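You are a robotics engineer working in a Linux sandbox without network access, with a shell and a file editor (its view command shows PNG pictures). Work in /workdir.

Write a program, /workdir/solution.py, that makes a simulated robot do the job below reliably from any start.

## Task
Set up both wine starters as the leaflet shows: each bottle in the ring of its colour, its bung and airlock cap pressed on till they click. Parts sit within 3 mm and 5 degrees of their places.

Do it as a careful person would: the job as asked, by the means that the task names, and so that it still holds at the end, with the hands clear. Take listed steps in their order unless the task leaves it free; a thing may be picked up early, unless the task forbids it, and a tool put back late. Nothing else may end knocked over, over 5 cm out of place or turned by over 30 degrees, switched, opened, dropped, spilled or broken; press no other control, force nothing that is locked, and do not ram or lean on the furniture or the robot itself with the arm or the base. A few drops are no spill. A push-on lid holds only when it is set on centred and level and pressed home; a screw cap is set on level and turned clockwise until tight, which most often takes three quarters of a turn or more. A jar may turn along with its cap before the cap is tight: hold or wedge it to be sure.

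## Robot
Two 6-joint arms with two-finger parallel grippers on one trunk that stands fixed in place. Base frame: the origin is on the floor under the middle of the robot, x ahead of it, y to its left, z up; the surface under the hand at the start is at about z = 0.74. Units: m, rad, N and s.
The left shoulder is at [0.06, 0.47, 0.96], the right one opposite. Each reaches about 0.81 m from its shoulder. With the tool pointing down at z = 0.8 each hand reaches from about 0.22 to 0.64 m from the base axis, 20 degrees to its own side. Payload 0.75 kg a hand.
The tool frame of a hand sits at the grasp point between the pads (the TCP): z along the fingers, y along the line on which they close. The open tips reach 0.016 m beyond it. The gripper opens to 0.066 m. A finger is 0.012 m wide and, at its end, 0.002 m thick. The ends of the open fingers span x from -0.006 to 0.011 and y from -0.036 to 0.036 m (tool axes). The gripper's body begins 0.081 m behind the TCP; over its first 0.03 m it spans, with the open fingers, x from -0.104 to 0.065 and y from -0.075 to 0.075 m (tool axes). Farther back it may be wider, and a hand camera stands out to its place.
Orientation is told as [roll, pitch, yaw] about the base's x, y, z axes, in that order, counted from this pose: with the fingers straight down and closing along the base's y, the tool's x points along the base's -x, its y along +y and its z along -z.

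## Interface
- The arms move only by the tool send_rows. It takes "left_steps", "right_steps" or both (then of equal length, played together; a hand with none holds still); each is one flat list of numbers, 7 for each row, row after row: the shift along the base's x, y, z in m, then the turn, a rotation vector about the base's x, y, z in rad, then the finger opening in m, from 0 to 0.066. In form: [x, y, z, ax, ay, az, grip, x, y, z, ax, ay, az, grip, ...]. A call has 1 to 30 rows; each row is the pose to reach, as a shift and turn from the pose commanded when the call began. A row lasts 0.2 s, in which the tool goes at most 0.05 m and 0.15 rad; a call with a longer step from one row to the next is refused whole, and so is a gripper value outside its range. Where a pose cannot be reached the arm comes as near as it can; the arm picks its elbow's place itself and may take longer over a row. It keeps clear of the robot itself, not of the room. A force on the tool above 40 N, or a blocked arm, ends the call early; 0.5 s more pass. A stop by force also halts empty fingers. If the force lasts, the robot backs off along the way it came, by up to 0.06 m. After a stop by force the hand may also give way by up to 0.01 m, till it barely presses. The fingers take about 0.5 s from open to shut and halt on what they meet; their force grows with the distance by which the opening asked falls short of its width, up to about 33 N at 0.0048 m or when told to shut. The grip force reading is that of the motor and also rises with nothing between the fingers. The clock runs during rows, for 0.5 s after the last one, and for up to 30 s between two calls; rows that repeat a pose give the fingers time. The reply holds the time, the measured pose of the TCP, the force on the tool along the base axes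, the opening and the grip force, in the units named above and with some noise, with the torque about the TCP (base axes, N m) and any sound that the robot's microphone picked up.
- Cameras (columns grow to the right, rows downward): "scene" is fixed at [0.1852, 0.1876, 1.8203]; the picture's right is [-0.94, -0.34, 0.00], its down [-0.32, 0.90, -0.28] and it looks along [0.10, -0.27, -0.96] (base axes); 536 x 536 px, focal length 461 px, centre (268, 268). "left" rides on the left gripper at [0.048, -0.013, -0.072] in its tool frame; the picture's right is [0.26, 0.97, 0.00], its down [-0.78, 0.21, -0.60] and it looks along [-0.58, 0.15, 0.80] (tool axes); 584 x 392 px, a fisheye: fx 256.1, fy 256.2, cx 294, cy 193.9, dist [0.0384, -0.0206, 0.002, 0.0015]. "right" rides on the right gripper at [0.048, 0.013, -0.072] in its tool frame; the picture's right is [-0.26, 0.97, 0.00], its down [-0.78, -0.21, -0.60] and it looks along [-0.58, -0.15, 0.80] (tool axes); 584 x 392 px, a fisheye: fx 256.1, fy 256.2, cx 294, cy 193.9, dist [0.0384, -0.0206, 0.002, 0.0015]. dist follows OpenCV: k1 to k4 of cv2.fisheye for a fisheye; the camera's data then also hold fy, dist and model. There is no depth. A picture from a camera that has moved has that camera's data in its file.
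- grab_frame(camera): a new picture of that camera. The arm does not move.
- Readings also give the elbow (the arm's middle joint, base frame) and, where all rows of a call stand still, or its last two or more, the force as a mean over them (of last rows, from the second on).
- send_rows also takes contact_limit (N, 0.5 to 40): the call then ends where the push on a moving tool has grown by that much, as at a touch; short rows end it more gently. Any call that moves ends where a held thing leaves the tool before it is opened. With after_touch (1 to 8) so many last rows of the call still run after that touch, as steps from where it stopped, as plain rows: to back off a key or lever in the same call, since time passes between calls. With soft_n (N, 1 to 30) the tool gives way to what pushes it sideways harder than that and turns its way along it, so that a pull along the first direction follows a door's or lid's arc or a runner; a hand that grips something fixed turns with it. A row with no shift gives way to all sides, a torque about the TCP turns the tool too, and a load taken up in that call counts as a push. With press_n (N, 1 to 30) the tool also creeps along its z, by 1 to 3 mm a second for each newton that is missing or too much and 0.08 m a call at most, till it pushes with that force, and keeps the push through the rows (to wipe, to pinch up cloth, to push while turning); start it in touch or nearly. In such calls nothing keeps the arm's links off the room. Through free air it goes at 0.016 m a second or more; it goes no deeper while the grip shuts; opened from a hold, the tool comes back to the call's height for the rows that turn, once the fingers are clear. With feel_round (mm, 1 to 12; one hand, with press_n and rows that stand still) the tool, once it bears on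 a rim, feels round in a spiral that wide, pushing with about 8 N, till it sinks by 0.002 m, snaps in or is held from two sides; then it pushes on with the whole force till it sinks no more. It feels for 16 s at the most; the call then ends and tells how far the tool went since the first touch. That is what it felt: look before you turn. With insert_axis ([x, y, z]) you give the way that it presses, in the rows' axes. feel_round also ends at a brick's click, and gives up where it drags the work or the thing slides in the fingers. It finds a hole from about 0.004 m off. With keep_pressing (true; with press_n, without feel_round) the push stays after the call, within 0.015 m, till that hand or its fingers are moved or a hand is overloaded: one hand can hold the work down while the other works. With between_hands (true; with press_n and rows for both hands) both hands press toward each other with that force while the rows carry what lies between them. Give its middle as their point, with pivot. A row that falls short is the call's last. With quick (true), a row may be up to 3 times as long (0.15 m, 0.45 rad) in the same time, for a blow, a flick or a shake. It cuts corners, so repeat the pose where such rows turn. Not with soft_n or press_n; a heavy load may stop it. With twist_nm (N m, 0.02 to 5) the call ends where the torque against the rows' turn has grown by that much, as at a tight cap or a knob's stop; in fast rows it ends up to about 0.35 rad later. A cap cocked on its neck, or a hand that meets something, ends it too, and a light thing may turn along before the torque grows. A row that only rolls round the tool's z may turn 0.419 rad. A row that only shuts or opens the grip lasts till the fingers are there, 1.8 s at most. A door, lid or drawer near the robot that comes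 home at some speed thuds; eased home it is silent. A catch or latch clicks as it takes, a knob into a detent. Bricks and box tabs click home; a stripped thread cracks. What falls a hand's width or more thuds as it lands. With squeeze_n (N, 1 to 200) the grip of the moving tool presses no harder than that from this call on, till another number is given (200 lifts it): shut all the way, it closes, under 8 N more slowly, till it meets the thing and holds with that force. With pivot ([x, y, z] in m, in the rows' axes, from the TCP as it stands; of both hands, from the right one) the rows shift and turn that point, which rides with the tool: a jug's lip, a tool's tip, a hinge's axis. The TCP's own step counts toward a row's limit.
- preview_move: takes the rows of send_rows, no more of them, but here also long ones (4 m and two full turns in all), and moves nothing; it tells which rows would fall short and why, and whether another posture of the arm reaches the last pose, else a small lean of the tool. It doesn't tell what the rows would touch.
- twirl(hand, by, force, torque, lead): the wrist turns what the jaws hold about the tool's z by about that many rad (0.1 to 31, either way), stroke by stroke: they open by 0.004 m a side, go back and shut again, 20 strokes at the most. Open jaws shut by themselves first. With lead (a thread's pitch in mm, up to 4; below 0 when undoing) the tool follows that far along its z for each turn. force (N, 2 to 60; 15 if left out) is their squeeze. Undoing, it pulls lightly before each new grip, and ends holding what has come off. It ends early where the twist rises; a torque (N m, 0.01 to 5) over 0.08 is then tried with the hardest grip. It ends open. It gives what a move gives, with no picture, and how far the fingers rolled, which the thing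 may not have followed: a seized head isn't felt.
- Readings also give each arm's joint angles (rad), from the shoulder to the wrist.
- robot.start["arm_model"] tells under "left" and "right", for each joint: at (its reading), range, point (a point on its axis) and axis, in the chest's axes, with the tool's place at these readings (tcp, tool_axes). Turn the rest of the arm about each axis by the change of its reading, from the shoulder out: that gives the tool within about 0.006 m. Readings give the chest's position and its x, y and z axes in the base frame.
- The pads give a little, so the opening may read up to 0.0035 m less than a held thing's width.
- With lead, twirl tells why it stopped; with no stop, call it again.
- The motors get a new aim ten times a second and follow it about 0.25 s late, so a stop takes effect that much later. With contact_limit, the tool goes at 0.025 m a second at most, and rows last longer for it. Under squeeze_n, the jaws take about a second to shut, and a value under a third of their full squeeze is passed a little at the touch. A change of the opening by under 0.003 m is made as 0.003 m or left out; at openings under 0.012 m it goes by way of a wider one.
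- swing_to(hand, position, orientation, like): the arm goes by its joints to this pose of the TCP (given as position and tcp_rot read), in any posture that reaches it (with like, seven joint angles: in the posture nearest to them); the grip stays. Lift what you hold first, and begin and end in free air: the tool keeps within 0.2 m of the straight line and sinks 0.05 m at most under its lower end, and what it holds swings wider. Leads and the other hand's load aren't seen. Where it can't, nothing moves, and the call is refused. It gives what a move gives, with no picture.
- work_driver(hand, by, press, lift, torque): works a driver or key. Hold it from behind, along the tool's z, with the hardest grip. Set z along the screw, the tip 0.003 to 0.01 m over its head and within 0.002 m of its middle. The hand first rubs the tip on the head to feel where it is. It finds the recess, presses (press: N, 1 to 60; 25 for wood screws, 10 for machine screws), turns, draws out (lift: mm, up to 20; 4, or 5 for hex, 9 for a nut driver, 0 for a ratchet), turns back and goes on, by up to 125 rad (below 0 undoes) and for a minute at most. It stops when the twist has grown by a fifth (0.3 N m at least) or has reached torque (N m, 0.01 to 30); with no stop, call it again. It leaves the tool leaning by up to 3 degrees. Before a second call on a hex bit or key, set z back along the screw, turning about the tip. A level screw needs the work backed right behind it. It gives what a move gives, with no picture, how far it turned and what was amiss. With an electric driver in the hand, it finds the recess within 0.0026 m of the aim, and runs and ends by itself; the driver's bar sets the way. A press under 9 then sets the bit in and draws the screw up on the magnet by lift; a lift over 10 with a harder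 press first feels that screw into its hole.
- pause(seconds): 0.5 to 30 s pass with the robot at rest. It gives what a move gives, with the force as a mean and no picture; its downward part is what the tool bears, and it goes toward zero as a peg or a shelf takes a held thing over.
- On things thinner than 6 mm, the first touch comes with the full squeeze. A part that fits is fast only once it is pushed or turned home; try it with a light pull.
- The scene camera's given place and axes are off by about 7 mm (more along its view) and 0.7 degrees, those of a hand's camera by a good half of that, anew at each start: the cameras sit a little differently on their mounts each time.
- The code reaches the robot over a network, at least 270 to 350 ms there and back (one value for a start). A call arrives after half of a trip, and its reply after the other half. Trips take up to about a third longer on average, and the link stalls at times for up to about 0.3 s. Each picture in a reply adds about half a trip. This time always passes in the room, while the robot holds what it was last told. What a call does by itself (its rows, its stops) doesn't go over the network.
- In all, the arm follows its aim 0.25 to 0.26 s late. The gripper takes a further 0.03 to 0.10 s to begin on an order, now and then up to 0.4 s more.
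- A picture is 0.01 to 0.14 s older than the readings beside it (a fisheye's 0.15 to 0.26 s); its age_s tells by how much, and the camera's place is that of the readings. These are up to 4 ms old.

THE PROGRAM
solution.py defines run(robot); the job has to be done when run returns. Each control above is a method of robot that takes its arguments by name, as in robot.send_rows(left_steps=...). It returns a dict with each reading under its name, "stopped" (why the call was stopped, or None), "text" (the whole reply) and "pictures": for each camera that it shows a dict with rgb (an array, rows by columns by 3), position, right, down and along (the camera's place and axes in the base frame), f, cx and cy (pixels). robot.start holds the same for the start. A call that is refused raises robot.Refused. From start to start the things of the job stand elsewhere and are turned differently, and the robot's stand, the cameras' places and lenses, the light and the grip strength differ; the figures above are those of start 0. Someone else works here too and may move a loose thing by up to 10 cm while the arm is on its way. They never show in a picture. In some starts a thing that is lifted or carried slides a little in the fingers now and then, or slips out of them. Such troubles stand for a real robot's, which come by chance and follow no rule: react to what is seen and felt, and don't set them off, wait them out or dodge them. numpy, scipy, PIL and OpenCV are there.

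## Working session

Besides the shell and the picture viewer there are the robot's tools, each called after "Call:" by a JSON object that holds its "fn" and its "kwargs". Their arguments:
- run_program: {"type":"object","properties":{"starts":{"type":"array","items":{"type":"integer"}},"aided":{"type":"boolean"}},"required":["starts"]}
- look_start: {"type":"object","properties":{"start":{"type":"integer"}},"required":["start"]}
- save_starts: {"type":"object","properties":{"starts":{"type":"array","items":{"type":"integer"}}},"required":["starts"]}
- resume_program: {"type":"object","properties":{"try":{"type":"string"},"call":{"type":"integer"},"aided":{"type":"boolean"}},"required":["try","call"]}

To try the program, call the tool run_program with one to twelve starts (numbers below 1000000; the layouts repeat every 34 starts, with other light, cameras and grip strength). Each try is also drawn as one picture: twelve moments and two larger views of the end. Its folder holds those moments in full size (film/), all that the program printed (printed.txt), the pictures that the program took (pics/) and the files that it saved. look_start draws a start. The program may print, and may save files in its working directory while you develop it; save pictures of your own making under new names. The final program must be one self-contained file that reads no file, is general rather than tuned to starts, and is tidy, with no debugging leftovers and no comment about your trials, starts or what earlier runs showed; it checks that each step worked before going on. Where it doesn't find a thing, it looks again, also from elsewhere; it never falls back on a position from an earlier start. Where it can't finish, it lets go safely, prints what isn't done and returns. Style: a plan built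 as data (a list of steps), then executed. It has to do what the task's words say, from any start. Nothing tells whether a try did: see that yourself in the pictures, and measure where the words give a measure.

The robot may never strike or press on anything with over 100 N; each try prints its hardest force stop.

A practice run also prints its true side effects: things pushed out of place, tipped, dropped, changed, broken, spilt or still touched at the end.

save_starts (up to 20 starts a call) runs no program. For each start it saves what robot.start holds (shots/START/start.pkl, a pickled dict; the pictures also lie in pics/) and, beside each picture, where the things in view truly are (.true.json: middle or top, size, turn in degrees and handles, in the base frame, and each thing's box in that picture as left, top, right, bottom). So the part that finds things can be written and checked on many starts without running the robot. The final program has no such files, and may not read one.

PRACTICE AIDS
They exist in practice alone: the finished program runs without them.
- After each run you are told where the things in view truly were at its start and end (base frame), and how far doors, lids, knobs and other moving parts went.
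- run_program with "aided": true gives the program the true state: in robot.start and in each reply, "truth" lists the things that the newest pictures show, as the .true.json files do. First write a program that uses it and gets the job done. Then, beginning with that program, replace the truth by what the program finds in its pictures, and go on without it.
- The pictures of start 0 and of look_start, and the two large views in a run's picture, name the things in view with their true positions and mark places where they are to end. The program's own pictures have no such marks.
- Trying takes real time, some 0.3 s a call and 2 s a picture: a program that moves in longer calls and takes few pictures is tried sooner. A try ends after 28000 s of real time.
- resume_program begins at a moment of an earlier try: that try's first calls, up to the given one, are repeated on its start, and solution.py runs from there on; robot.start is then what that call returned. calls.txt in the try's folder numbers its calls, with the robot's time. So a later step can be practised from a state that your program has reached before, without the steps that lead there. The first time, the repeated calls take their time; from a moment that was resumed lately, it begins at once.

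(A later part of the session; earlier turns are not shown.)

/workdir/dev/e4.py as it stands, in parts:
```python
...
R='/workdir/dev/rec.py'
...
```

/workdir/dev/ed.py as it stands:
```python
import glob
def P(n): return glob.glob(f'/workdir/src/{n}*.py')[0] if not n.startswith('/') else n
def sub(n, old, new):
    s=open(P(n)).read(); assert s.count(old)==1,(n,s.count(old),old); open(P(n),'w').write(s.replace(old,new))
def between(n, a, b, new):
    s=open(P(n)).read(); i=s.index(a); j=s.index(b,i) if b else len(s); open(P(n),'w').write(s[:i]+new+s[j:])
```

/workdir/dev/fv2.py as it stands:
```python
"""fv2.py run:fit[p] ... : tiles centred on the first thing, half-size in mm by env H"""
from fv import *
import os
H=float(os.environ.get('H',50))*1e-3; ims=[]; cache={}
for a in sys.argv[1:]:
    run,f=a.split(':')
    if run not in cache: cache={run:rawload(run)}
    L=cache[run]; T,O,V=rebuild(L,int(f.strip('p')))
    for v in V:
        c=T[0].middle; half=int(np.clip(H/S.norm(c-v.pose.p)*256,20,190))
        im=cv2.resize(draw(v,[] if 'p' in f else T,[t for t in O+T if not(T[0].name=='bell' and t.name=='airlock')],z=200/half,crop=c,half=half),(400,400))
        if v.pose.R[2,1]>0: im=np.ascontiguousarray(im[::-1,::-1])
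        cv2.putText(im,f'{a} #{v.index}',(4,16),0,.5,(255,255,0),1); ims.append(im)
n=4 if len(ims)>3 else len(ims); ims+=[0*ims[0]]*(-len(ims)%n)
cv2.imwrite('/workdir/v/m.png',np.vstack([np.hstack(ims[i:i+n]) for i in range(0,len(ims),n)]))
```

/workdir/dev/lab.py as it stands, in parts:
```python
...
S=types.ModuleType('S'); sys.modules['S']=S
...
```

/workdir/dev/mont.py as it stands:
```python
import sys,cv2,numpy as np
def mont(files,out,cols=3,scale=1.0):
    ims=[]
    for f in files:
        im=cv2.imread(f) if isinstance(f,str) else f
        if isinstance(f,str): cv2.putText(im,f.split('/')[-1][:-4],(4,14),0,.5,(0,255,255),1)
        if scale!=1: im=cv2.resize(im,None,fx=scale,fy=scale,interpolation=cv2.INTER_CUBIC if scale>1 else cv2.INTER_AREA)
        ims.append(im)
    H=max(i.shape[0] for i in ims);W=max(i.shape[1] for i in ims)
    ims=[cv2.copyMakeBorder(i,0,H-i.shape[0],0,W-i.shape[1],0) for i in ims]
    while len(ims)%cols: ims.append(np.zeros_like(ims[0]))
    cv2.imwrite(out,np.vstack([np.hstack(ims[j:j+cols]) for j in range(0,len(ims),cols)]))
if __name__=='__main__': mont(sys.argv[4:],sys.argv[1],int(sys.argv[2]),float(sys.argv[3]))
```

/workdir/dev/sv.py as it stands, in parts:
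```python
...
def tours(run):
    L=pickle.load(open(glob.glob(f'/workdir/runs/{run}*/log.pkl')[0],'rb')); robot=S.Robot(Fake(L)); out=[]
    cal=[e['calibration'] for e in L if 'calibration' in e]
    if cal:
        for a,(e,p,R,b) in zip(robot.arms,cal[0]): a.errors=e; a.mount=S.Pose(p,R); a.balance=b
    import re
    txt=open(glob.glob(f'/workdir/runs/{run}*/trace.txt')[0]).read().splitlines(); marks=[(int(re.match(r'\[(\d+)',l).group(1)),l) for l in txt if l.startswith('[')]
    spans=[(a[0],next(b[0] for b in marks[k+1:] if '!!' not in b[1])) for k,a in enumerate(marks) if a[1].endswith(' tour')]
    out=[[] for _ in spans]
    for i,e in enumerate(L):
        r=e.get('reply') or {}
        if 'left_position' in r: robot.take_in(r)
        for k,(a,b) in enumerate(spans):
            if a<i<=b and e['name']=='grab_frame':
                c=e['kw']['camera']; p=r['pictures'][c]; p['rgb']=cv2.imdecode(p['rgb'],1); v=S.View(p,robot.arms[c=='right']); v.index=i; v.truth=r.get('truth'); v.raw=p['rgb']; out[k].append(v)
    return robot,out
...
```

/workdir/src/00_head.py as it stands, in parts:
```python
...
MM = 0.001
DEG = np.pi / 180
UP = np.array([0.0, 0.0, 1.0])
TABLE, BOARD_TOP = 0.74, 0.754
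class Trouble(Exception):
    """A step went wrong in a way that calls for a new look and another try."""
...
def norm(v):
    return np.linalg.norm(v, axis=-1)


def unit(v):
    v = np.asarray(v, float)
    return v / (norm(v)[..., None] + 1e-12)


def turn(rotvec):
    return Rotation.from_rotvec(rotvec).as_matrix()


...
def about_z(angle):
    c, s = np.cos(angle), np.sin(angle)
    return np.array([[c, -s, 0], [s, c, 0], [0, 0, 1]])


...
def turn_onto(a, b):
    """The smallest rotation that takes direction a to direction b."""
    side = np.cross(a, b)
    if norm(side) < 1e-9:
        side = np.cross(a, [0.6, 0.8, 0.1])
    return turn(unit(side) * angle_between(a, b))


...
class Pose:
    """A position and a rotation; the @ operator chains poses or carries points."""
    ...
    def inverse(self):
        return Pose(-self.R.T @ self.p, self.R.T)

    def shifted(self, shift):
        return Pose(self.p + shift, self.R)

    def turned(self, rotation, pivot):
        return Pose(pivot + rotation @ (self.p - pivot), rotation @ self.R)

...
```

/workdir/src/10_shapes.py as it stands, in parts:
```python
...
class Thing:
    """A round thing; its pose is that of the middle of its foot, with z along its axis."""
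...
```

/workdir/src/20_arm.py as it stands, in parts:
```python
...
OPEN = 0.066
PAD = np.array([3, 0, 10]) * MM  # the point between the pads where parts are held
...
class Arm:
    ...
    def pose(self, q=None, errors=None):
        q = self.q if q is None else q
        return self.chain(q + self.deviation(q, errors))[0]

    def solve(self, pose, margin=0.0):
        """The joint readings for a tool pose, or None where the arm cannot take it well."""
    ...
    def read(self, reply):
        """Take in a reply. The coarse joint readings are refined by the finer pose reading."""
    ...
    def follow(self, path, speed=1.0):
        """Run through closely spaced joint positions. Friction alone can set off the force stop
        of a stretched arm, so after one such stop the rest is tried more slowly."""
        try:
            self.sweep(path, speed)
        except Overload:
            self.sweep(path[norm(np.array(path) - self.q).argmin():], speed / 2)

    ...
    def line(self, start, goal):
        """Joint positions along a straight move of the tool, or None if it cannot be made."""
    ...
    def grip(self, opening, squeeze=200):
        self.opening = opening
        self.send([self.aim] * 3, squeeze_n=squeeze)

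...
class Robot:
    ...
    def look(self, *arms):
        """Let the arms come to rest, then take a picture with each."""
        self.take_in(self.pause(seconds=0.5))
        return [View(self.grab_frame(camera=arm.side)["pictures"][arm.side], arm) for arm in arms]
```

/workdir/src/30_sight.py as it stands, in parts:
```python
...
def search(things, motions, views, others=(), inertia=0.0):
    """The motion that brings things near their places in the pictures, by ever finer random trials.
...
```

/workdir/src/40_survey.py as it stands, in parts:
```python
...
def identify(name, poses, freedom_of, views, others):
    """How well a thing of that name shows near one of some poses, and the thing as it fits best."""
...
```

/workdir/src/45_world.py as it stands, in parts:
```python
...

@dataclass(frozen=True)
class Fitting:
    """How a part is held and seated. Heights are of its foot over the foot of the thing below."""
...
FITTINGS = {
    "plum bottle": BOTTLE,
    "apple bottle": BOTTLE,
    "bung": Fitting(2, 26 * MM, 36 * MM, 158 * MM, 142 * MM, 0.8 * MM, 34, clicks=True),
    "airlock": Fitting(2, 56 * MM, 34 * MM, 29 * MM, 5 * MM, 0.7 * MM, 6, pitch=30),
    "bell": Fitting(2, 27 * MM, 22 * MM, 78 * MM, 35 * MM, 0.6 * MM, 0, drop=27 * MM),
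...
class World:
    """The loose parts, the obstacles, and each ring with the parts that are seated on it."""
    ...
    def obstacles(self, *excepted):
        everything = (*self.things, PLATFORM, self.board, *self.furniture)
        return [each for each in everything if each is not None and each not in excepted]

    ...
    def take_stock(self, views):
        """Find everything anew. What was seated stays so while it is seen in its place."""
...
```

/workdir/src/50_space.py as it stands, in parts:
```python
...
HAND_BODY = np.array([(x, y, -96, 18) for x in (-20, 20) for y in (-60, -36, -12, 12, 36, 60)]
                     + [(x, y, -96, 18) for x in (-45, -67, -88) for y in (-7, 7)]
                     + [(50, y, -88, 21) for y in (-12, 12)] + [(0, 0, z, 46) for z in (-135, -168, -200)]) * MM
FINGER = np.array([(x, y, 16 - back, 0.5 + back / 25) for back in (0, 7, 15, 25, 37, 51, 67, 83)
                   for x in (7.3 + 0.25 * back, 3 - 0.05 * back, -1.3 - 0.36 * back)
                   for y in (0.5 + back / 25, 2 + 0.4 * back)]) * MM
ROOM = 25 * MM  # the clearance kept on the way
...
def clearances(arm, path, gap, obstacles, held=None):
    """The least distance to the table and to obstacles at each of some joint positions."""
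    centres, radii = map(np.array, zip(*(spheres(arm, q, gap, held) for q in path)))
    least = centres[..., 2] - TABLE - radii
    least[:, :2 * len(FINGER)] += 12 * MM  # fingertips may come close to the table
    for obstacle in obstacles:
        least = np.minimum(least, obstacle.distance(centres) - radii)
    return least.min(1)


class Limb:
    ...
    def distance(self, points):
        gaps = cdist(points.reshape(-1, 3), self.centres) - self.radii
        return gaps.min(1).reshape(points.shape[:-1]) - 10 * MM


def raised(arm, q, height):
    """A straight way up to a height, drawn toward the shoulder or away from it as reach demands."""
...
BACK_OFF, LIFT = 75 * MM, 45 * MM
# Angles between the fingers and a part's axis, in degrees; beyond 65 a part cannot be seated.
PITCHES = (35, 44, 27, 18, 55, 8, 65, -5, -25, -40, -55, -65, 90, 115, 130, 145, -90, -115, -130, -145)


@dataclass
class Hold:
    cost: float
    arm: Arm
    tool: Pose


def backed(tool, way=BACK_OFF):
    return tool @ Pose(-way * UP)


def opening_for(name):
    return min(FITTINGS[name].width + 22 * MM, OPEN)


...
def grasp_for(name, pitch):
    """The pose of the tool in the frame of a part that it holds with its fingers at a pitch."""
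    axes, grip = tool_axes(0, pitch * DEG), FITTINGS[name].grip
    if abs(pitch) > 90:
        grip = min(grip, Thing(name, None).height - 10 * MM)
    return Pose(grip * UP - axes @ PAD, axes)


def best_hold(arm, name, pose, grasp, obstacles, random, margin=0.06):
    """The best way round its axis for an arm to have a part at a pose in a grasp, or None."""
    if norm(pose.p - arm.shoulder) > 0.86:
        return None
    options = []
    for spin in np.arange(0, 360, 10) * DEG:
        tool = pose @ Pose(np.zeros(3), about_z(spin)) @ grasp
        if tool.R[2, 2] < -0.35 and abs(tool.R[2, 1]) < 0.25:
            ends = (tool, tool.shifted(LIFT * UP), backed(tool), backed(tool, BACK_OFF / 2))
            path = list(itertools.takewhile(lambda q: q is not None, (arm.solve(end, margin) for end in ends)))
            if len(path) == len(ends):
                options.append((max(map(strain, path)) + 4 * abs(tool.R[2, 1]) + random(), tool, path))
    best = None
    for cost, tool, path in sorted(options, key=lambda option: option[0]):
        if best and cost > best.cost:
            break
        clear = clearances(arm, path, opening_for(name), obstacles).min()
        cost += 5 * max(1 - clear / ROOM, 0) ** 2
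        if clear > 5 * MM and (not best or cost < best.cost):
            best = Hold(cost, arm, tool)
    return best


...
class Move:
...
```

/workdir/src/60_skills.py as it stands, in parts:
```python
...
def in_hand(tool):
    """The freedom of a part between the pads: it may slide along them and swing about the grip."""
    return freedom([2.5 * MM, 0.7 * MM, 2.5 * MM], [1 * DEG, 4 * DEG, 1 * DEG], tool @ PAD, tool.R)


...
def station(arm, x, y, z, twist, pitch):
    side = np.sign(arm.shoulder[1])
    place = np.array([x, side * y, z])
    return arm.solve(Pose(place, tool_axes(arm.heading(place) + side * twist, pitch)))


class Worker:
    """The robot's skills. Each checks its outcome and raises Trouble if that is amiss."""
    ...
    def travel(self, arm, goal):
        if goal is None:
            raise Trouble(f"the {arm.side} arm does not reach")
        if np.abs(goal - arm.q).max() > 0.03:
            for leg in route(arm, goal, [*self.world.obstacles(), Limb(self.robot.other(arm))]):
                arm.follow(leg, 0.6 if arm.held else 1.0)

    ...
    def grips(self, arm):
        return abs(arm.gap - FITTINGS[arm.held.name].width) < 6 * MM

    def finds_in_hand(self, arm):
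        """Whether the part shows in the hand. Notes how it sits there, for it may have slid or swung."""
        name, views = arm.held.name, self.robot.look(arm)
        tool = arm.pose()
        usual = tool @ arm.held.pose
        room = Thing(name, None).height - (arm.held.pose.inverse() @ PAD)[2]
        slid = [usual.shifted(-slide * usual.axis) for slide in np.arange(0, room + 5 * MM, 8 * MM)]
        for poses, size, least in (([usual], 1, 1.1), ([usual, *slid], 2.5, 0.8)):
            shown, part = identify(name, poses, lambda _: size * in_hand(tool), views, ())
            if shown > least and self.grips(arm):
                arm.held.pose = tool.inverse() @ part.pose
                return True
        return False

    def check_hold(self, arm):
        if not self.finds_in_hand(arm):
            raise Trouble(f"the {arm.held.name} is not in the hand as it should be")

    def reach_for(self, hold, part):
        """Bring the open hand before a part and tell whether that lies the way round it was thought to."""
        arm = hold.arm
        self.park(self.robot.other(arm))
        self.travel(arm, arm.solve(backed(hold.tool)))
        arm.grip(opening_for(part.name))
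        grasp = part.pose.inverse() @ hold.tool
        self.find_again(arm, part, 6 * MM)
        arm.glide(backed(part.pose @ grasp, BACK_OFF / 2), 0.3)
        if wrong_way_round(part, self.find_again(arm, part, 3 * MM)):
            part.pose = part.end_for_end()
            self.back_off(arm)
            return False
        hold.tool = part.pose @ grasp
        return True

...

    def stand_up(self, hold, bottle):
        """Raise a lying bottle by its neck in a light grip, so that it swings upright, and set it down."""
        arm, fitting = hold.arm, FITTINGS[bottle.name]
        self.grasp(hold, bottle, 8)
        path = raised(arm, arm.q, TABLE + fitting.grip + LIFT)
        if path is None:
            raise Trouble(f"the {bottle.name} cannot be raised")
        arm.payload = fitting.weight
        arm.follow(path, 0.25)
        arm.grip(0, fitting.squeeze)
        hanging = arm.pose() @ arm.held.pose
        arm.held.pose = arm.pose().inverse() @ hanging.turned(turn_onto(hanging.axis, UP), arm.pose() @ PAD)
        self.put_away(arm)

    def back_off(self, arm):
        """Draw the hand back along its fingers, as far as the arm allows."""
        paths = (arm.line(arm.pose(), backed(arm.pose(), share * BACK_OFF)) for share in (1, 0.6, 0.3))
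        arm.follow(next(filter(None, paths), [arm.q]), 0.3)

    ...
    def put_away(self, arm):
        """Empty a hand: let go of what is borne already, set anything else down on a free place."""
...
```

```bash
cd /workdir; sed -n '/^\[12[7-9] /,/^\[150 /p;/^\[198 /,/^\[208 /p;/^\[257 /,/^\[284 /p' runs/026_start1/trace.txt | grep -v 'step miss\|stock' | cut -c1-150; sed -n '/^\[422 /,/^\[448 /p' runs/026_start1/trace.txt | grep -v 'step miss\|stock' | cut -c1-150; grep stock runs/026_start5/trace.txt | tail -4 | cut -c1-160;  grep stock runs/026_start7/trace.txt | tail -5 | cut -c1-160; tail -14 runs/026_start7/trace.txt | cut -c1-150
```

```text
[127 235s]   choose
[127 235s]   move cost 1.7 STAND
[127 235s] PICK plum bottle left cost 0.3 pitch 130 [510.7 180.3 770.3]
[131 249s]     fit 5 plum bottle:1.0
[131 249s]   found [512.1 181.1 775.5] tilt91.2
[134 254s]     fit 6 plum bottle:1.0
[134 254s]   found [513.8 181.2 775.7] tilt91.5
[134 254s]   stand_up
[137 258s]     fit 7 plum bottle:0.8
[137 258s]   found [511.6 178.1 776.9] tilt91.4
[148 273s]     fit 8 plum bottle:0.6
[148 273s]     fit 9 plum bottle:0.5
[148 273s]     fit 10 plum bottle:0.5
[148 273s]     fit 11 plum bottle:0.4
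[148 273s]     fit 12 plum bottle:0.6
[148 273s]   hold False pad-on-part h138.8 r2.7 tilt91.4 gap39.3 true [-4.8  2.9 -1.1] tilt 90
[148 273s] TROUBLE in stand_up : the plum bottle is not in the hand as it should be
[148 273s] survey
[148 273s]   withdraw
[148 273s]   put_away
[150 275s]   hold False pad-on-part h138.8 r2.7 tilt91.4 gap39.3 true [-4.8  2.8 -1.1] tilt 90
[198 364s]   choose
[198 364s]   move cost 2.5 STAND
[198 364s] PICK plum bottle left cost 0.8 pitch 130 [507.7 180.9 774. ]
[202 379s]     fit 13 plum bottle:1.1
[202 379s]   found [508.2 180.1 775.9] tilt91.1
[205 383s]     fit 14 plum bottle:1.0
[205 383s]   found [507.2 178.2 777.8] tilt91.5
[205 383s]   stand_up
[208 387s]     fit 15 plum bottle:0.6
[257 481s]   choose
[257 481s]   move cost 2.3 STAND
[257 481s] PICK plum bottle left cost 1.0 pitch 115 [508.6 180.3 770.8]
[261 496s]     fit 16 plum bottle:2.3
[261 496s]   found [506.7 180.  777.3] tilt91.8
[264 500s]     fit 17 plum bottle:2.0
[264 500s]   found [506.4 179.4 779.2] tilt92.3
[264 500s]   stand_up
[267 504s]     fit 18 plum bottle:1.0
[267 504s]   found [506.4 178.7 778.7] tilt92.0
[271 510s]     fit 19 plum bottle:1.0
[271 510s]     fit 20 plum bottle:1.1
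[271 510s]     fit 21 plum bottle:1.1
[271 510s]     fit 22 plum bottle:1.1
[271 510s]     fit 23 plum bottle:1.0
[271 510s]   hold True pad-on-part h141.2 r1.4 tilt92.2 gap38.2 true [-0.5  3.  -2.9] tilt 90
[273 518s]   put_away
[275 519s]     fit 24 plum bottle:0.7
[275 519s]     fit 25 plum bottle:0.9
[275 519s]     fit 26 plum bottle:0.9
[275 519s]     fit 27 plum bottle:1.3
[275 519s]     fit 28 plum bottle:1.4
[275 519s]   hold True pad-on-part h146.0 r9.2 tilt9.4 gap38.0 true [-4.8  1.1  1.2] tilt 10
[275 519s]   set_down
[277 526s]   press
[278 528s]       step [-0.2  0.8  3. ] ang0.3 load 5 fz -2 gap 38.0
[279 529s]       step [1.1 0.5 0.8] ang0.3 load 5 fz -1 gap 38.0
[280 530s]       step [ 2.9 -2.6  0.9] ang0.3 load 5 fz 1 gap 38.0
[281 531s]       step [ 3.4 -2.8  0.8] ang0.4 load 2 fz 6 gap 38.0
[281 531s]   let_go
[284 538s]   choose
[422 790s]     fit 45 apple bottle:1.8
[422 790s]   found [390.9  92.5 780. ] tilt94.2
[422 790s]   stand_up
[425 794s]     fit 46 apple bottle:1.9
[425 794s]   found [391.   92.7 779.6] tilt93.8
[431 803s]     fit 47 apple bottle:1.5
[431 803s]   hold True pad-on-part h137.9 r0.8 tilt93.9 gap39.3 true [-8.7  2.7 -3.6] tilt 92
[433 810s]   put_away
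[435 812s]     fit 48 apple bottle:0.6
[435 812s]     fit 49 apple bottle:1.2
[435 812s]     fit 50 apple bottle:1.2
[435 812s]     fit 51 apple bottle:1.3
[435 812s]     fit 52 apple bottle:1.2
[435 812s]   hold True pad-on-part h155.9 r2.8 tilt1.0 gap38.4 true [-5.   1.1 -1.9] tilt 0
[435 812s]   set_down
[443 834s]   press
[444 836s]       step [ 0.2 -1.8  3.1] ang0.2 load 5 fz 1 gap 38.4
[445 837s]       step [ 0.5 -2.   3.2] ang0.2 load 2 fz 8 gap 38.4
[445 837s]   let_go
[448 843s]   choose
[370 669s] stock purple ring[453,94,754] plum bottle[454,93,753] yellow ring[456,-46,754] apple bottle[589,-63,775]z-0.06 bung[544,261,741] bung[287,44,739] air
[458 836s] stock purple ring[453,94,754] plum bottle[454,93,754] yellow ring[456,-44,751] apple bottle[589,-63,774]z-0.04 bung[544,262,740] bung[287,44,739] air
[505 924s] stock purple ring[453,95,755] plum bottle[453,93,753] yellow ring[456,-46,754] apple bottle[589,-64,774]z-0.05 bung[544,261,740] bung[287,44,739] air
[552 1013s] stock purple ring[453,95,754] plum bottle[454,93,753] yellow ring[456,-45,754] apple bottle[589,-63,776]z-0.06 bung[544,261,740] bung[287,44,739] ai
[266 473s] stock purple ring[555,39,754] plum bottle[553,38,753] yellow ring[505,-91,754] apple bottle[392,10,771]z0.17 bung[416,198,739] bung[628,281,738] airl
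[313 564s] stock purple ring[555,39,755] plum bottle[554,37,754] yellow ring[505,-91,754] apple bottle[391,10,774]z0.15 bung[628,280,738] bung[416,197,740] airl
[357 644s] stock purple ring[555,39,754] plum bottle[554,38,753] yellow ring[505,-92,754] apple bottle[391,10,772]z0.16 bung[416,197,739] bung[628,281,739] airl
[442 798s] stock purple ring[555,39,754] plum bottle[553,39,753] yellow ring[505,-92,754] apple bottle[391,9,772]z0.16 bung[627,280,739] bung[416,198,740] airlo
[527 967s] stock purple ring[555,39,754] plum bottle[554,38,753] yellow ring[505,-91,752] apple bottle[393,15,762]z0.31 bung[416,198,739] bung[628,280,738] airl
[489 886s]   tour
[527 967s] stock purple ring[555,39,754] plum bottle[554,38,753] yellow ring[505,-91,752] apple bottle[393,15,762]z0.31 bung[416,198,739] bung[628,280
[527 967s]   choose
[527 967s]   move cost 7.8 STAND
[527 967s] PICK apple bottle left cost 3.4 pitch 130 [392.8  15.3 761.8]
[532 986s]     fit 23 apple bottle:1.1
[532 986s]   found [393.5  13.1 767.5] tilt78.8
[535 991s]     fit 24 apple bottle:0.8
[535 991s]   found [394.9  12.  770.2] tilt80.0
[535 991s]   stand_up
[538 996s]     fit 25 apple bottle:0.6
[538 996s] TROUBLE in find_again : the apple bottle is not where it was
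[538 996s]   withdraw
[541 1007s] end; cpu 83
```

```bash
cd /workdir/dev && H=120 python3 fv2.py 026_start1:5p 026_start1:5 026_start1:7p 026_start1:7 026_start1:18p 026_start1:18 026_start7:24p 026_start7:24; python3 - <<'E'
import cv2,numpy as np,glob
a=cv2.imread('/workdir/v/m.png')
ims=[]
for s in (5,7):
    f=sorted(glob.glob(f'/workdir/runs/026_start{s}/film/*'));print(f[-3:])
    im=cv2.imread(f[-1]); ims.append(cv2.resize(im,(800,int(800*im.shape[0]/im.shape[1]))))
cv2.imwrite('/workdir/v/m2.png',np.hstack(ims))
E
```

```text
['/workdir/runs/026_start5/film/09_767s.png', '/workdir/runs/026_start5/film/10_900s.png', '/workdir/runs/026_start5/film/11_1014s.png']
['/workdir/runs/026_start7/film/09_750s.png', '/workdir/runs/026_start7/film/10_879s.png', '/workdir/runs/026_start7/film/11_1007s.png']
```

View /workdir/v/m.png

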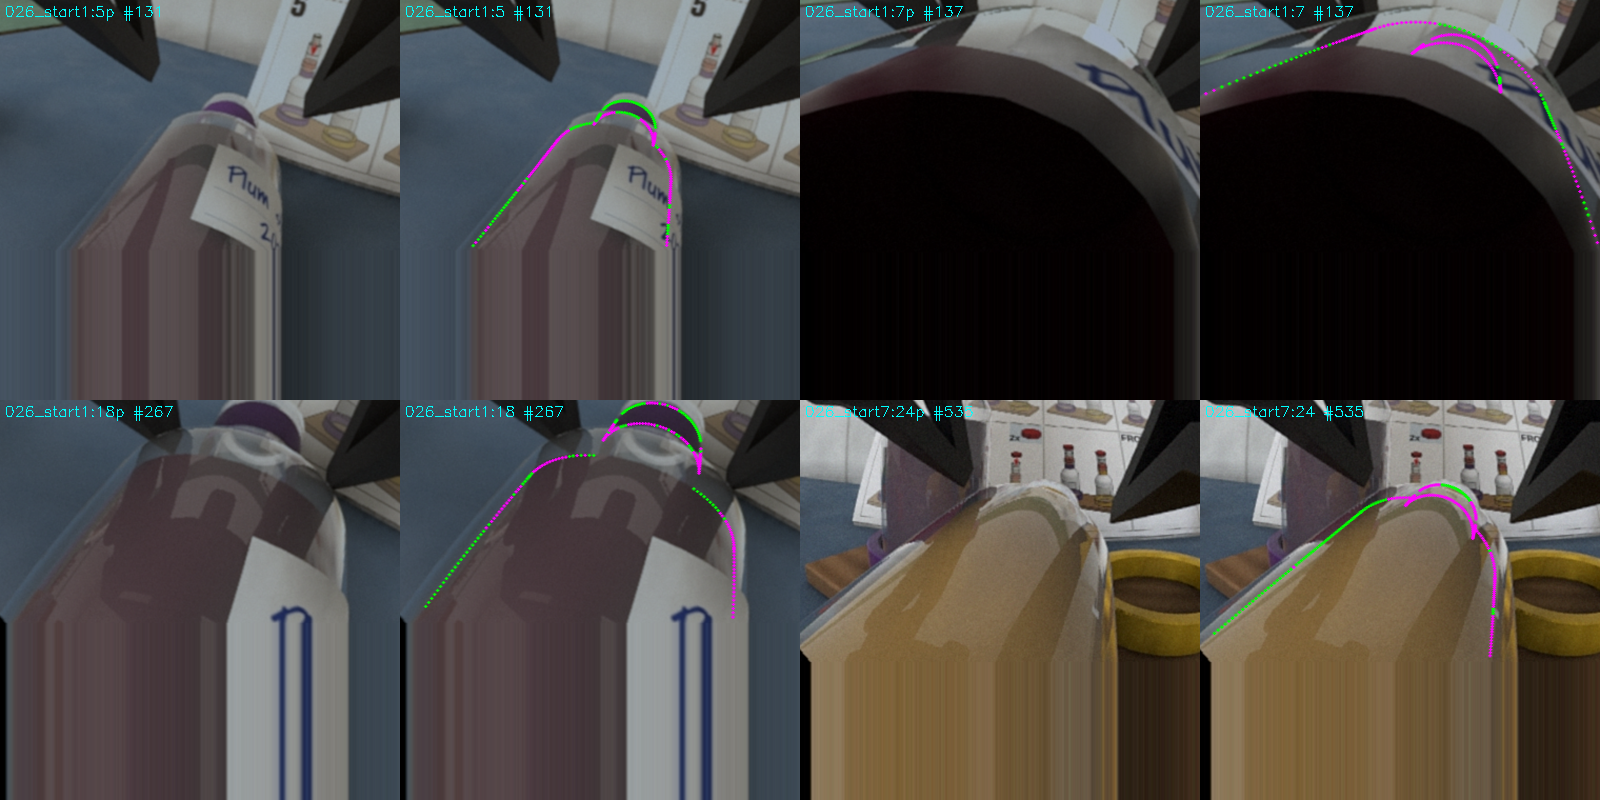

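View /workdir/v/m2.png

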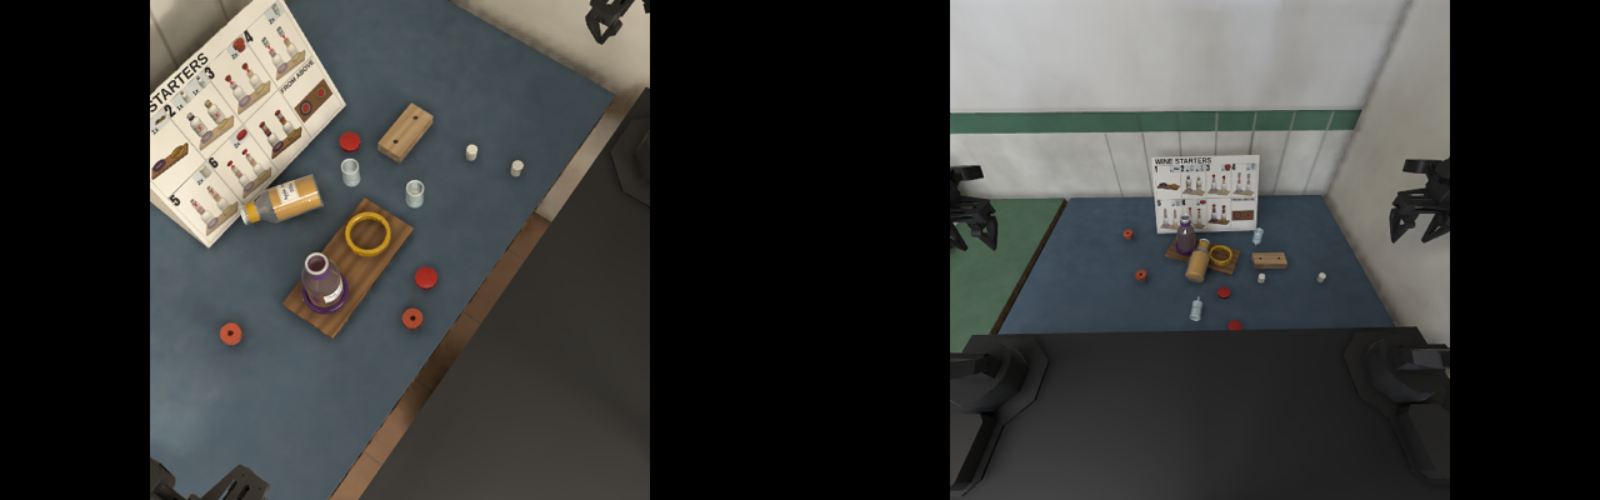

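```bash
cd /workdir/dev && cat > st.py <<'E'
"""state(run,k): Worker with the world of the k-th survey of a recorded run"""
from sv import *
import re
def state(run,k=-1):
    robot,TT=tours(run); txt=open(glob.glob(f'/workdir/runs/{run}*/trace.txt')[0]).read().splitlines()
    stocks=[(int(re.match(r'\[(\d+)',l).group(1)),l) for l in txt if '] stock' in l]; i,line=stocks[k]; prev=([0]+[j for j,_ in stocks])[:-1][k]
    V=[v for T in TT for v in T if prev<v.index<=i]
    names=re.findall(r'([a-z]+(?: [a-z]+)?)\[(\d+),(-?\d+),(\d+)',line.split('stock ')[1]); W=S.World()
    rings=[n for n in names if 'ring' in n[0]]
    for r,c in zip(rings,W.stacks):
        j=names.index(r); n=1
        while j+n<len(names) and 'ring' not in names[j+n][0] and np.hypot(int(names[j+n][1])-int(r[1]),int(names[j+n][2])-int(r[2]))<8: n+=1
        W.stacks[c]=[None]*n
    w=S.Worker.__new__(S.Worker); w.robot=robot; w.arms=robot.arms; w.random=np.random.default_rng(0); w.variety=0.; w.world=W.take_stock(V)
    for a in w.arms: a.q=S.station(a,*S.PARK); a.held=None; a.gap=S.OPEN
    return w,V
E
cat > x9.py <<'E'
from st import *
for run in ('026_start7','026_start5'):
    w,V=state(run,2 ); W=w.world; b=[t for t in W.loose if t.name=='apple bottle'][0]; print(run,b.pose.p,b.pose.axis)
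    for op in (.061,.05):
      S.opening_for=lambda n:op
      for arm in w.arms:
        for pitch in (35,50,65,78,90,100,115,-35,-50,-65,-78,-90,-105,-120,-135):
            g=S.grasp_for(b.name,pitch); best=None
            for spin in np.arange(0,360,10)*S.DEG:
                tool=b.pose@S.Pose(np.zeros(3),S.about_z(spin))@g
                if tool.R[2,2]<-.35 and abs(tool.R[2,1])<.6:
                    path=[arm.solve(e,.03) for e in (tool,tool.shifted(S.LIFT*S.UP),S.backed(tool),S.backed(tool,.037))]
                    if all(q is not None for q in path):
                        c=S.clearances(arm,path,op,W.obstacles(b)).min()
                        if not best or c>best[0]: best=(c,tool.R[2,1])
            if best: print(f'{op} {arm.side[0]}{pitch}:{best[0]*1e3:.0f}/{best[1]:.2f}',end='  ')
      print()
E
python3 x9.py; cd ..; python3 - <<'E'
import re,glob
for f in sorted(glob.glob('/workdir/runs/024_*/trace.txt')):
    out=[];cur=None
    for l in open(f):
        if 'PICK' in l: cur=[l.split()[3][:4]]; out.append(cur)
        m=re.search(r'pad-on-part h([\d.]+) r([\d.]+)',l)
        if m and cur is not None: cur.append(float(m.group(1)))
    print(f[14:26],' '.join(f"{c[0]}:{max(c[1:])-c[1]:.0f}" for c in out if len(c)>1))
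E
```

```text
026_start7 [0.39 0.01 0.77] [ 0.95 -0.26  0.17]
0.061 l100:-32/-0.37  0.061 l115:-11/-0.03  0.061 l-105:-20/0.20  0.061 l-120:1/-0.14  0.061 l-135:3/-0.14  0.061 r78:1/0.47  0.061 r90:0/0.47  0.061 r100:0/0.31  0.061 r115:4/0.31  0.061 r-78:1/-0.47  0.061 r-90:0/-0.47  0.061 r-105:3/-0.31  0.061 r-120:5/-0.31  0.061 r-135:5/-0.31  
0.05 l100:-27/-0.37  0.05 l115:-7/-0.03  0.05 l-105:-16/0.20  0.05 l-120:5/-0.14  0.05 l-135:8/-0.14  0.05 r78:5/0.47  0.05 r90:5/0.47  0.05 r100:5/0.31  0.05 r115:6/0.31  0.05 r-78:5/-0.47  0.05 r-90:5/-0.47  0.05 r-105:6/-0.31  0.05 r-120:6/-0.31  0.05 r-135:8/-0.14  
026_start5 [0.6  0.01 0.74] [-0.01 -0.    1.  ]
0.061 l50:108/0.00  0.061 l65:96/0.01  0.061 l-50:98/-0.01  0.061 l-65:67/-0.01  0.061 r50:91/-0.00  0.061 r65:80/-0.00  0.061 r-50:85/0.00  0.061 r-65:49/0.00  
0.05 l50:111/0.00  0.05 l65:96/0.01  0.05 l-50:101/-0.01  0.05 l-65:67/-0.01  0.05 r50:94/-0.00  0.05 r65:83/-0.00  0.05 r-50:85/0.00  0.05 r-65:49/0.00  
024_start11/ plum:1 appl:0 bung:0 bung:0 airl:0 airl:0 bell:2 bell:1 cap:5 cap:0
024_start12/ plum:0 appl:1 bung:0 bung:0 airl:0 airl:0 airl:0 bell:2 bell:1 cap:0 cap:0 cap:1
024_start13/ plum:0 appl:0 bung:0 bung:0 airl:0 airl:1 airl:0 bell:2 bell:2 cap:0 cap:0 cap:0
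024_start3/t plum:0 appl:0 bung:0 bung:0 airl:0 airl:0 bell:1 bell:0 bell:2 cap:0 cap:0
024_start4/t plum:0 appl:1 bung:0 bung:0 airl:0 airl:0 bell:1 bell:2 cap:0 cap:1
024_start6/t plum:0 appl:0 bung:0 bung:0 bung:0 airl:0 airl:0 bell:1 bell:1 cap:0 cap:0
024_start7/t plum:2 appl:2 bung:0 bung:0 airl:0 airl:0 bell:1 bell:2 cap:0 cap:1
024_start9/t plum:0 appl:0 bung:0 bung:0 airl:0 airl:0 bell:2 bell:2 cap:0 cap:0
```

```bash
cd /workdir/dev && sed -i "s/for run in ('026_start7','026_start5')/for run in ('026_start5',)/; s/state(run,2 )/state(run,-1)/" x9.py && python3 x9.py
```

```text
026_start5 [ 0.59 -0.06  0.78] [ 0.57  0.82 -0.06]
```

```bash
cd /workdir/dev && python3 - <<'E'
from ed import *
sub('50','''    least[:, :2 * len(FINGER)] += 12 * MM  # fingertips may come close to the table
''','''    fingers = least[:, :2 * len(FINGER)]
    fingers += np.minimum(3 * fingers, 12 * MM)  # they may come close to the table
''')
between('50','# Angles between the fingers','def backed(','''# Angles between the fingers and a part's axis, in degrees; beyond 65 a part cannot be seated.
PITCHES = (35, 44, 27, 18, 55, 8, 65, 78, 90, 102, 115, 130, 145, -5, -25, -40, -55, -65, -78, -90, -102, -115, -130, -145)
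USUAL_SPARE, LEAST_SPARE = 22 * MM, 11 * MM  # by how much the open hand is wider than a part


@dataclass
class Hold:
    cost: float
    arm: Arm
    tool: Pose
    opening: float


''')
sub('50','''def opening_for(name):
    return min(FITTINGS[name].width + 22 * MM, OPEN)
''','''def opening_for(name, spare=USUAL_SPARE):
    return min(FITTINGS[name].width + spare, OPEN)
''')
between('50','def best_hold(','@dataclass\nclass Move','''def best_hold(arm, name, pose, grasp, obstacles, random, margin=0.06, spares=(USUAL_SPARE,)):
    """The best way round its axis for an arm to have a part at a pose in a grasp, or None."""
    if norm(pose.p - arm.shoulder) > 0.92:
        return None
    options = []
    for spin in np.arange(0, 360, 10) * DEG:
        tool = pose @ Pose(np.zeros(3), about_z(spin)) @ grasp
        if tool.R[2, 2] < -0.35 and abs(tool.R[2, 1]) < 0.5:
            ends = (tool, tool.shifted(LIFT * UP), backed(tool), backed(tool, BACK_OFF / 2))
            path = list(itertools.takewhile(lambda q: q is not None, (arm.solve(end, margin) for end in ends)))
            if len(path) == len(ends):
                cost = max(map(strain, path)) + 4 * abs(tool.R[2, 1]) + random()
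                options += [(cost + 2 * rank, tool, path, opening_for(name, spare)) for rank, spare in enumerate(spares)]
    best = None
    for cost, tool, path, opening in sorted(options, key=lambda option: option[0]):
        if best and cost > best.cost:
            break
        clear = clearances(arm, path, opening, obstacles).min()
        cost += 5 * max(1 - clear / ROOM, 0) ** 2 + max(5 - clear / MM, 0)
        if clear > 1 * MM and (not best or cost < best.cost):
            best = Hold(cost, arm, tool, opening)
    return best


def best_move(arms, part, target, obstacles, seated, random):
    """The cheapest pair of holds that takes a part to a target pose in one grip, or None.
    With no target, a lying part is only to be taken up, and will swing upright in the grip."""
    best, least = None, np.inf
    swing, model = 0 if target else 90, Thing(part.name, Pose(np.zeros(3)))
    costs = sorted((min(abs(pitch - swing * np.sign(pitch) - FITTINGS[part.name].pitch) / 22, 3), pitch) for pitch in PITCHES)
    for (cost, pitch), arm in itertools.product(costs, arms):
        grasp = grasp_for(part.name, pitch)
        cramped = (model.distance(grasp @ HAND_BODY[:, :3]) - HAND_BODY[:, 3]).min() < 18 * MM
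        if cost < least - 0.7 and not cramped and not (seated and abs(pitch) > 65):
            pick = best_hold(arm, part.name, part.pose, grasp, obstacles[0], random, spares=(USUAL_SPARE, LEAST_SPARE))
            place = best_hold(arm, part.name, target, grasp, obstacles[1], random) if pick and target else pick
            if place and cost + pick.cost + place.cost < least:
                best, least = (pick, place), cost + pick.cost + place.cost
    return best and Move(least, part, target, seated, *best)


''')
sub('60','''        self.travel(arm, arm.solve(backed(hold.tool)))
        arm.grip(opening_for(part.name))
''','''        self.travel(arm, arm.solve(backed(hold.tool)))
        arm.grip(hold.opening)
''')
between('60','    def finds_in_hand(','    def check_hold(','''    def finds_in_hand(self, arm):
        """Whether the part shows in the hand. Notes how it sits there, for it may have slid or swung."""
        name, views = arm.held.name, self.robot.look(arm)
        tool = arm.pose()
        usual, room = tool @ arm.held.pose, Thing(name, None).height - (arm.held.pose.inverse() @ PAD)[2]
        others = [usual.shifted(-slide * usual.axis).turned(turn(swing * tool.R[:, 1]), tool @ PAD)
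                  for swing in (0, 15 * DEG, -15 * DEG) for slide in np.arange(0, room + 5 * MM, 8 * MM)]
        for poses, size, least in (([usual], 1, 1.1), (others, 2.5, 0.8)) * self.grips(arm):
            shown, part = identify(name, poses, lambda _: size * in_hand(tool), views, ())
            if shown > least:
                arm.held.pose = tool.inverse() @ part.pose
                return True
        return False

''')
between('60','    def stand_up(','    def back_off(','''    def stand_up(self, hold, bottle):
        """Raise a lying bottle by its neck in a light grip, so that it swings upright, and set it down."""
        arm, fitting = hold.arm, FITTINGS[bottle.name]
        self.grasp(hold, bottle, 16)
        path = raised(arm, arm.q, TABLE + fitting.grip + LIFT)
        if path is None:
            raise Trouble(f"the {bottle.name} cannot be raised")
        arm.payload = fitting.weight
        arm.follow(path, 0.25)
        arm.grip(0, fitting.squeeze)
        tool = arm.pose()
        lying, hinge = tool @ arm.held.pose, tool.R[:, 1]
        hanging = unit(UP - hinge[2] * hinge) + 0.15 * lying.axis
        arm.held.pose = tool.inverse() @ lying.turned(turn_onto(lying.axis, hanging), tool @ PAD)
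        self.put_away(arm)

''')
E
python3 - <<'E'
import sys; sys.path.insert(0,'/workdir/dev')
from lab import *
for n in ('plum bottle','airlock','bung','bell','cap'):
    m=S.Thing(n,S.Pose(np.zeros(3))); print(n,[(p,round((m.distance(S.grasp_for(n,p)@S.HAND_BODY[:,:3])-S.HAND_BODY[:,3]).min()*1e3)) for p in S.PITCHES if abs(p)>60])
E
python3 p3.py 0 6 & python3 p3.py 17 23; wait
```

```text
plum bottle [(65, 61), (78, 52), (90, 44), (102, 32), (115, 15), (130, -9), (145, -34), (-65, 61), (-78, 61), (-90, 54), (-102, 33), (-115, 6), (-130, -18), (-145, -29)]
airlock [(65, 64), (78, 67), (90, 62), (102, 56), (115, 51), (130, 40), (145, 33), (-65, 60), (-78, 61), (-90, 64), (-102, 65), (-115, 59), (-130, 50), (-145, 41)]
bung [(65, 70), (78, 68), (90, 67), (102, 67), (115, 66), (130, 66), (145, 68), (-65, 72), (-78, 71), (-90, 70), (-102, 68), (-115, 70), (-130, 69), (-145, 68)]
bell [(65, 77), (78, 74), (90, 69), (102, 69), (115, 67), (130, 67), (145, 69), (-65, 80), (-78, 78), (-90, 78), (-102, 74), (-115, 72), (-130, 70), (-145, 69)]
cap [(65, 67), (78, 65), (90, 65), (102, 69), (115, 70), (130, 72), (145, 75), (-65, 70), (-78, 69), (-90, 68), (-102, 65), (-115, 67), (-130, 67), (-145, 69)]
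0 plum:l27c0.6/126d19 appl:l27c0.8/116d23 bung:l35c0.3/112d22 bung:l35c0.2/117d22 airl:r65c2.0/107d22 airl:r27c0.5/101d22 bell:r35c0.4/102d22 pk86d15 bell:l35c0.9/102d22 pk86d15 cap:r27c3.2/101d22 cap:r35c2.5/102d22 7
17 plum:l27c1.2/80d23 appl:l55c2.7/112d24 bung:l35c0.3/111d22 bung:l55c2.4/97d22 airl:r27c0.3/115d22 airl:r35c0.9/91d22 bell:r35c0.4/86d22 pk86d15 bell:l55c3.8e0.67/87d22 pk79d15 cap:r35c2.5/101d22 cap:r44c2.9/91d22 10
1 plum:l35c1.1/107d19 appl:l55c2.8/98d23 bung:l35c0.5/92d22 bung:l55c1.9/93d22 airl:r55c1.8/83d22 airl:r27c1.0/92d22 bell:l44c0.8/92d22 pk79d15 bell:r35c0.4/92d22 pk86d15 cap:l44c3.0/92d22 cap:r35c2.5/107d22 8
2 plum:r35c1.1/116d23 appl:l44c2.2/112d19 bung:l35c0.2/117d22 bung:r35c0.2/106d22 airl:r35c0.7/101d22 airl:r27c0.5/76d22 bell:l35c0.2/102d22 pk86d15 bell:r35c0.4/91d22 pk86d15 cap:r44c2.9/102d22 cap:r35c2.5/106d22 8
3 plum:l65c3.5/112d19 appl:l35c0.9/77d29 bung:r35c0.2/91d22 bung:l35c0.4/92d22 airl:r35c0.7/91d22 airl:l35c1.1/107d18 bell:r44c0.8/92d22 pk79d15 RELAY-bell:r35c1.0 bell:l44c0.8/92d22 pk79d15 cap:r44c2.9/92d22 cap:l44c2.9/92d22 10
18 plum:l18c0.0/104d23 appl:l27c0.5/125d23 bung:l35c0.4/106d22 bung:l35c0.3/111d22 airl:r44c1.7/126d18 airl:r27c0.8/100d22 bell:l35c0.3/91d22 pk86d15 bell:r35c0.3/101d22 pk86d15 cap:r55c4.2/107d22 cap:r27c2.7/100d22 54
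19 plum:l18c0.0/69d23 appl:l35c1.2/66d23 bung:l35c0.3/116d22 bung:r35c0.4/116d22 airl:r44c1.1/102d22 airl:r27c0.4/86d22 bell:l35c0.4/86d22 pk86d15 bell:r27c0.6/86d22 pk86d15 cap:r44c3.2/102d22 cap:r35c2.6/101d22 9
4 plum:l18c0.0/104d23 appl:l44c1.6/102d24 bung:l35c0.3/106d22 bung:r35c0.3/91d22 airl:r55c1.9/91d22 airl:r27c0.5/90d27 bell:l35c0.2/91d22 pk86d15 bell:r35c0.8/91d22 pk86d15 cap:r55c4.3/81d22 cap:r35c2.6/106d22 41
5 plum:l18c0.0/105d23 appl:l44c2.3/97d23 bung:l35c0.3/107d22 bung:l35c0.5/102d22 airl:r55c1.8/93d22 airl:r27c0.4/86d22 bell:r55c1.6/88d22 pk86d15 bell:r35c0.4/102d22 pk86d15 cap:l35c2.5/107d22 cap:r35c2.4/102d22 7
20 plum:l18c0.0/85d23 appl:l18c0.6/115d23 bung:l35c0.5/97d22 bung:l35c0.3/117d22 airl:l44c1.7/107d22 airl:r27c0.3/87d27 bell:l35c1.0/102d22 pk86d15 bell:r44c1.7/88d22 pk86d15 cap:r55c4.3/93d22 cap:r27c3.6/102d22 73
21 plum:l35c1.3/117d23 RELAY-appl:l27c0.5 appl:r44c1.6/92d23 bung:l35c0.9/102d22 bung:r44c1.6/92d22 airl:r27c0.2/100d22 airl:r44c1.8/92d22 bell:r35c0.3/86d22 pk86d15 bell:r55c1.5/72d22 pk72d15 cap:r35c2.7/101d22 cap:r44c4.1e0.78/77d27 37
22 plum:l35c1.1/131d19 appl:l18c0.0/110d23 bung:l35c0.7/116d22 bung:l35c0.7/111d22 airl:r27c0.5/86d22 airl:r27c0.5/81d22 bell:r35c0.4/102d22 pk86d15 bell:r35c0.3/97d22 pk86d15 cap:r35c2.4/102d22 cap:r35c2.5/97d22 7
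```

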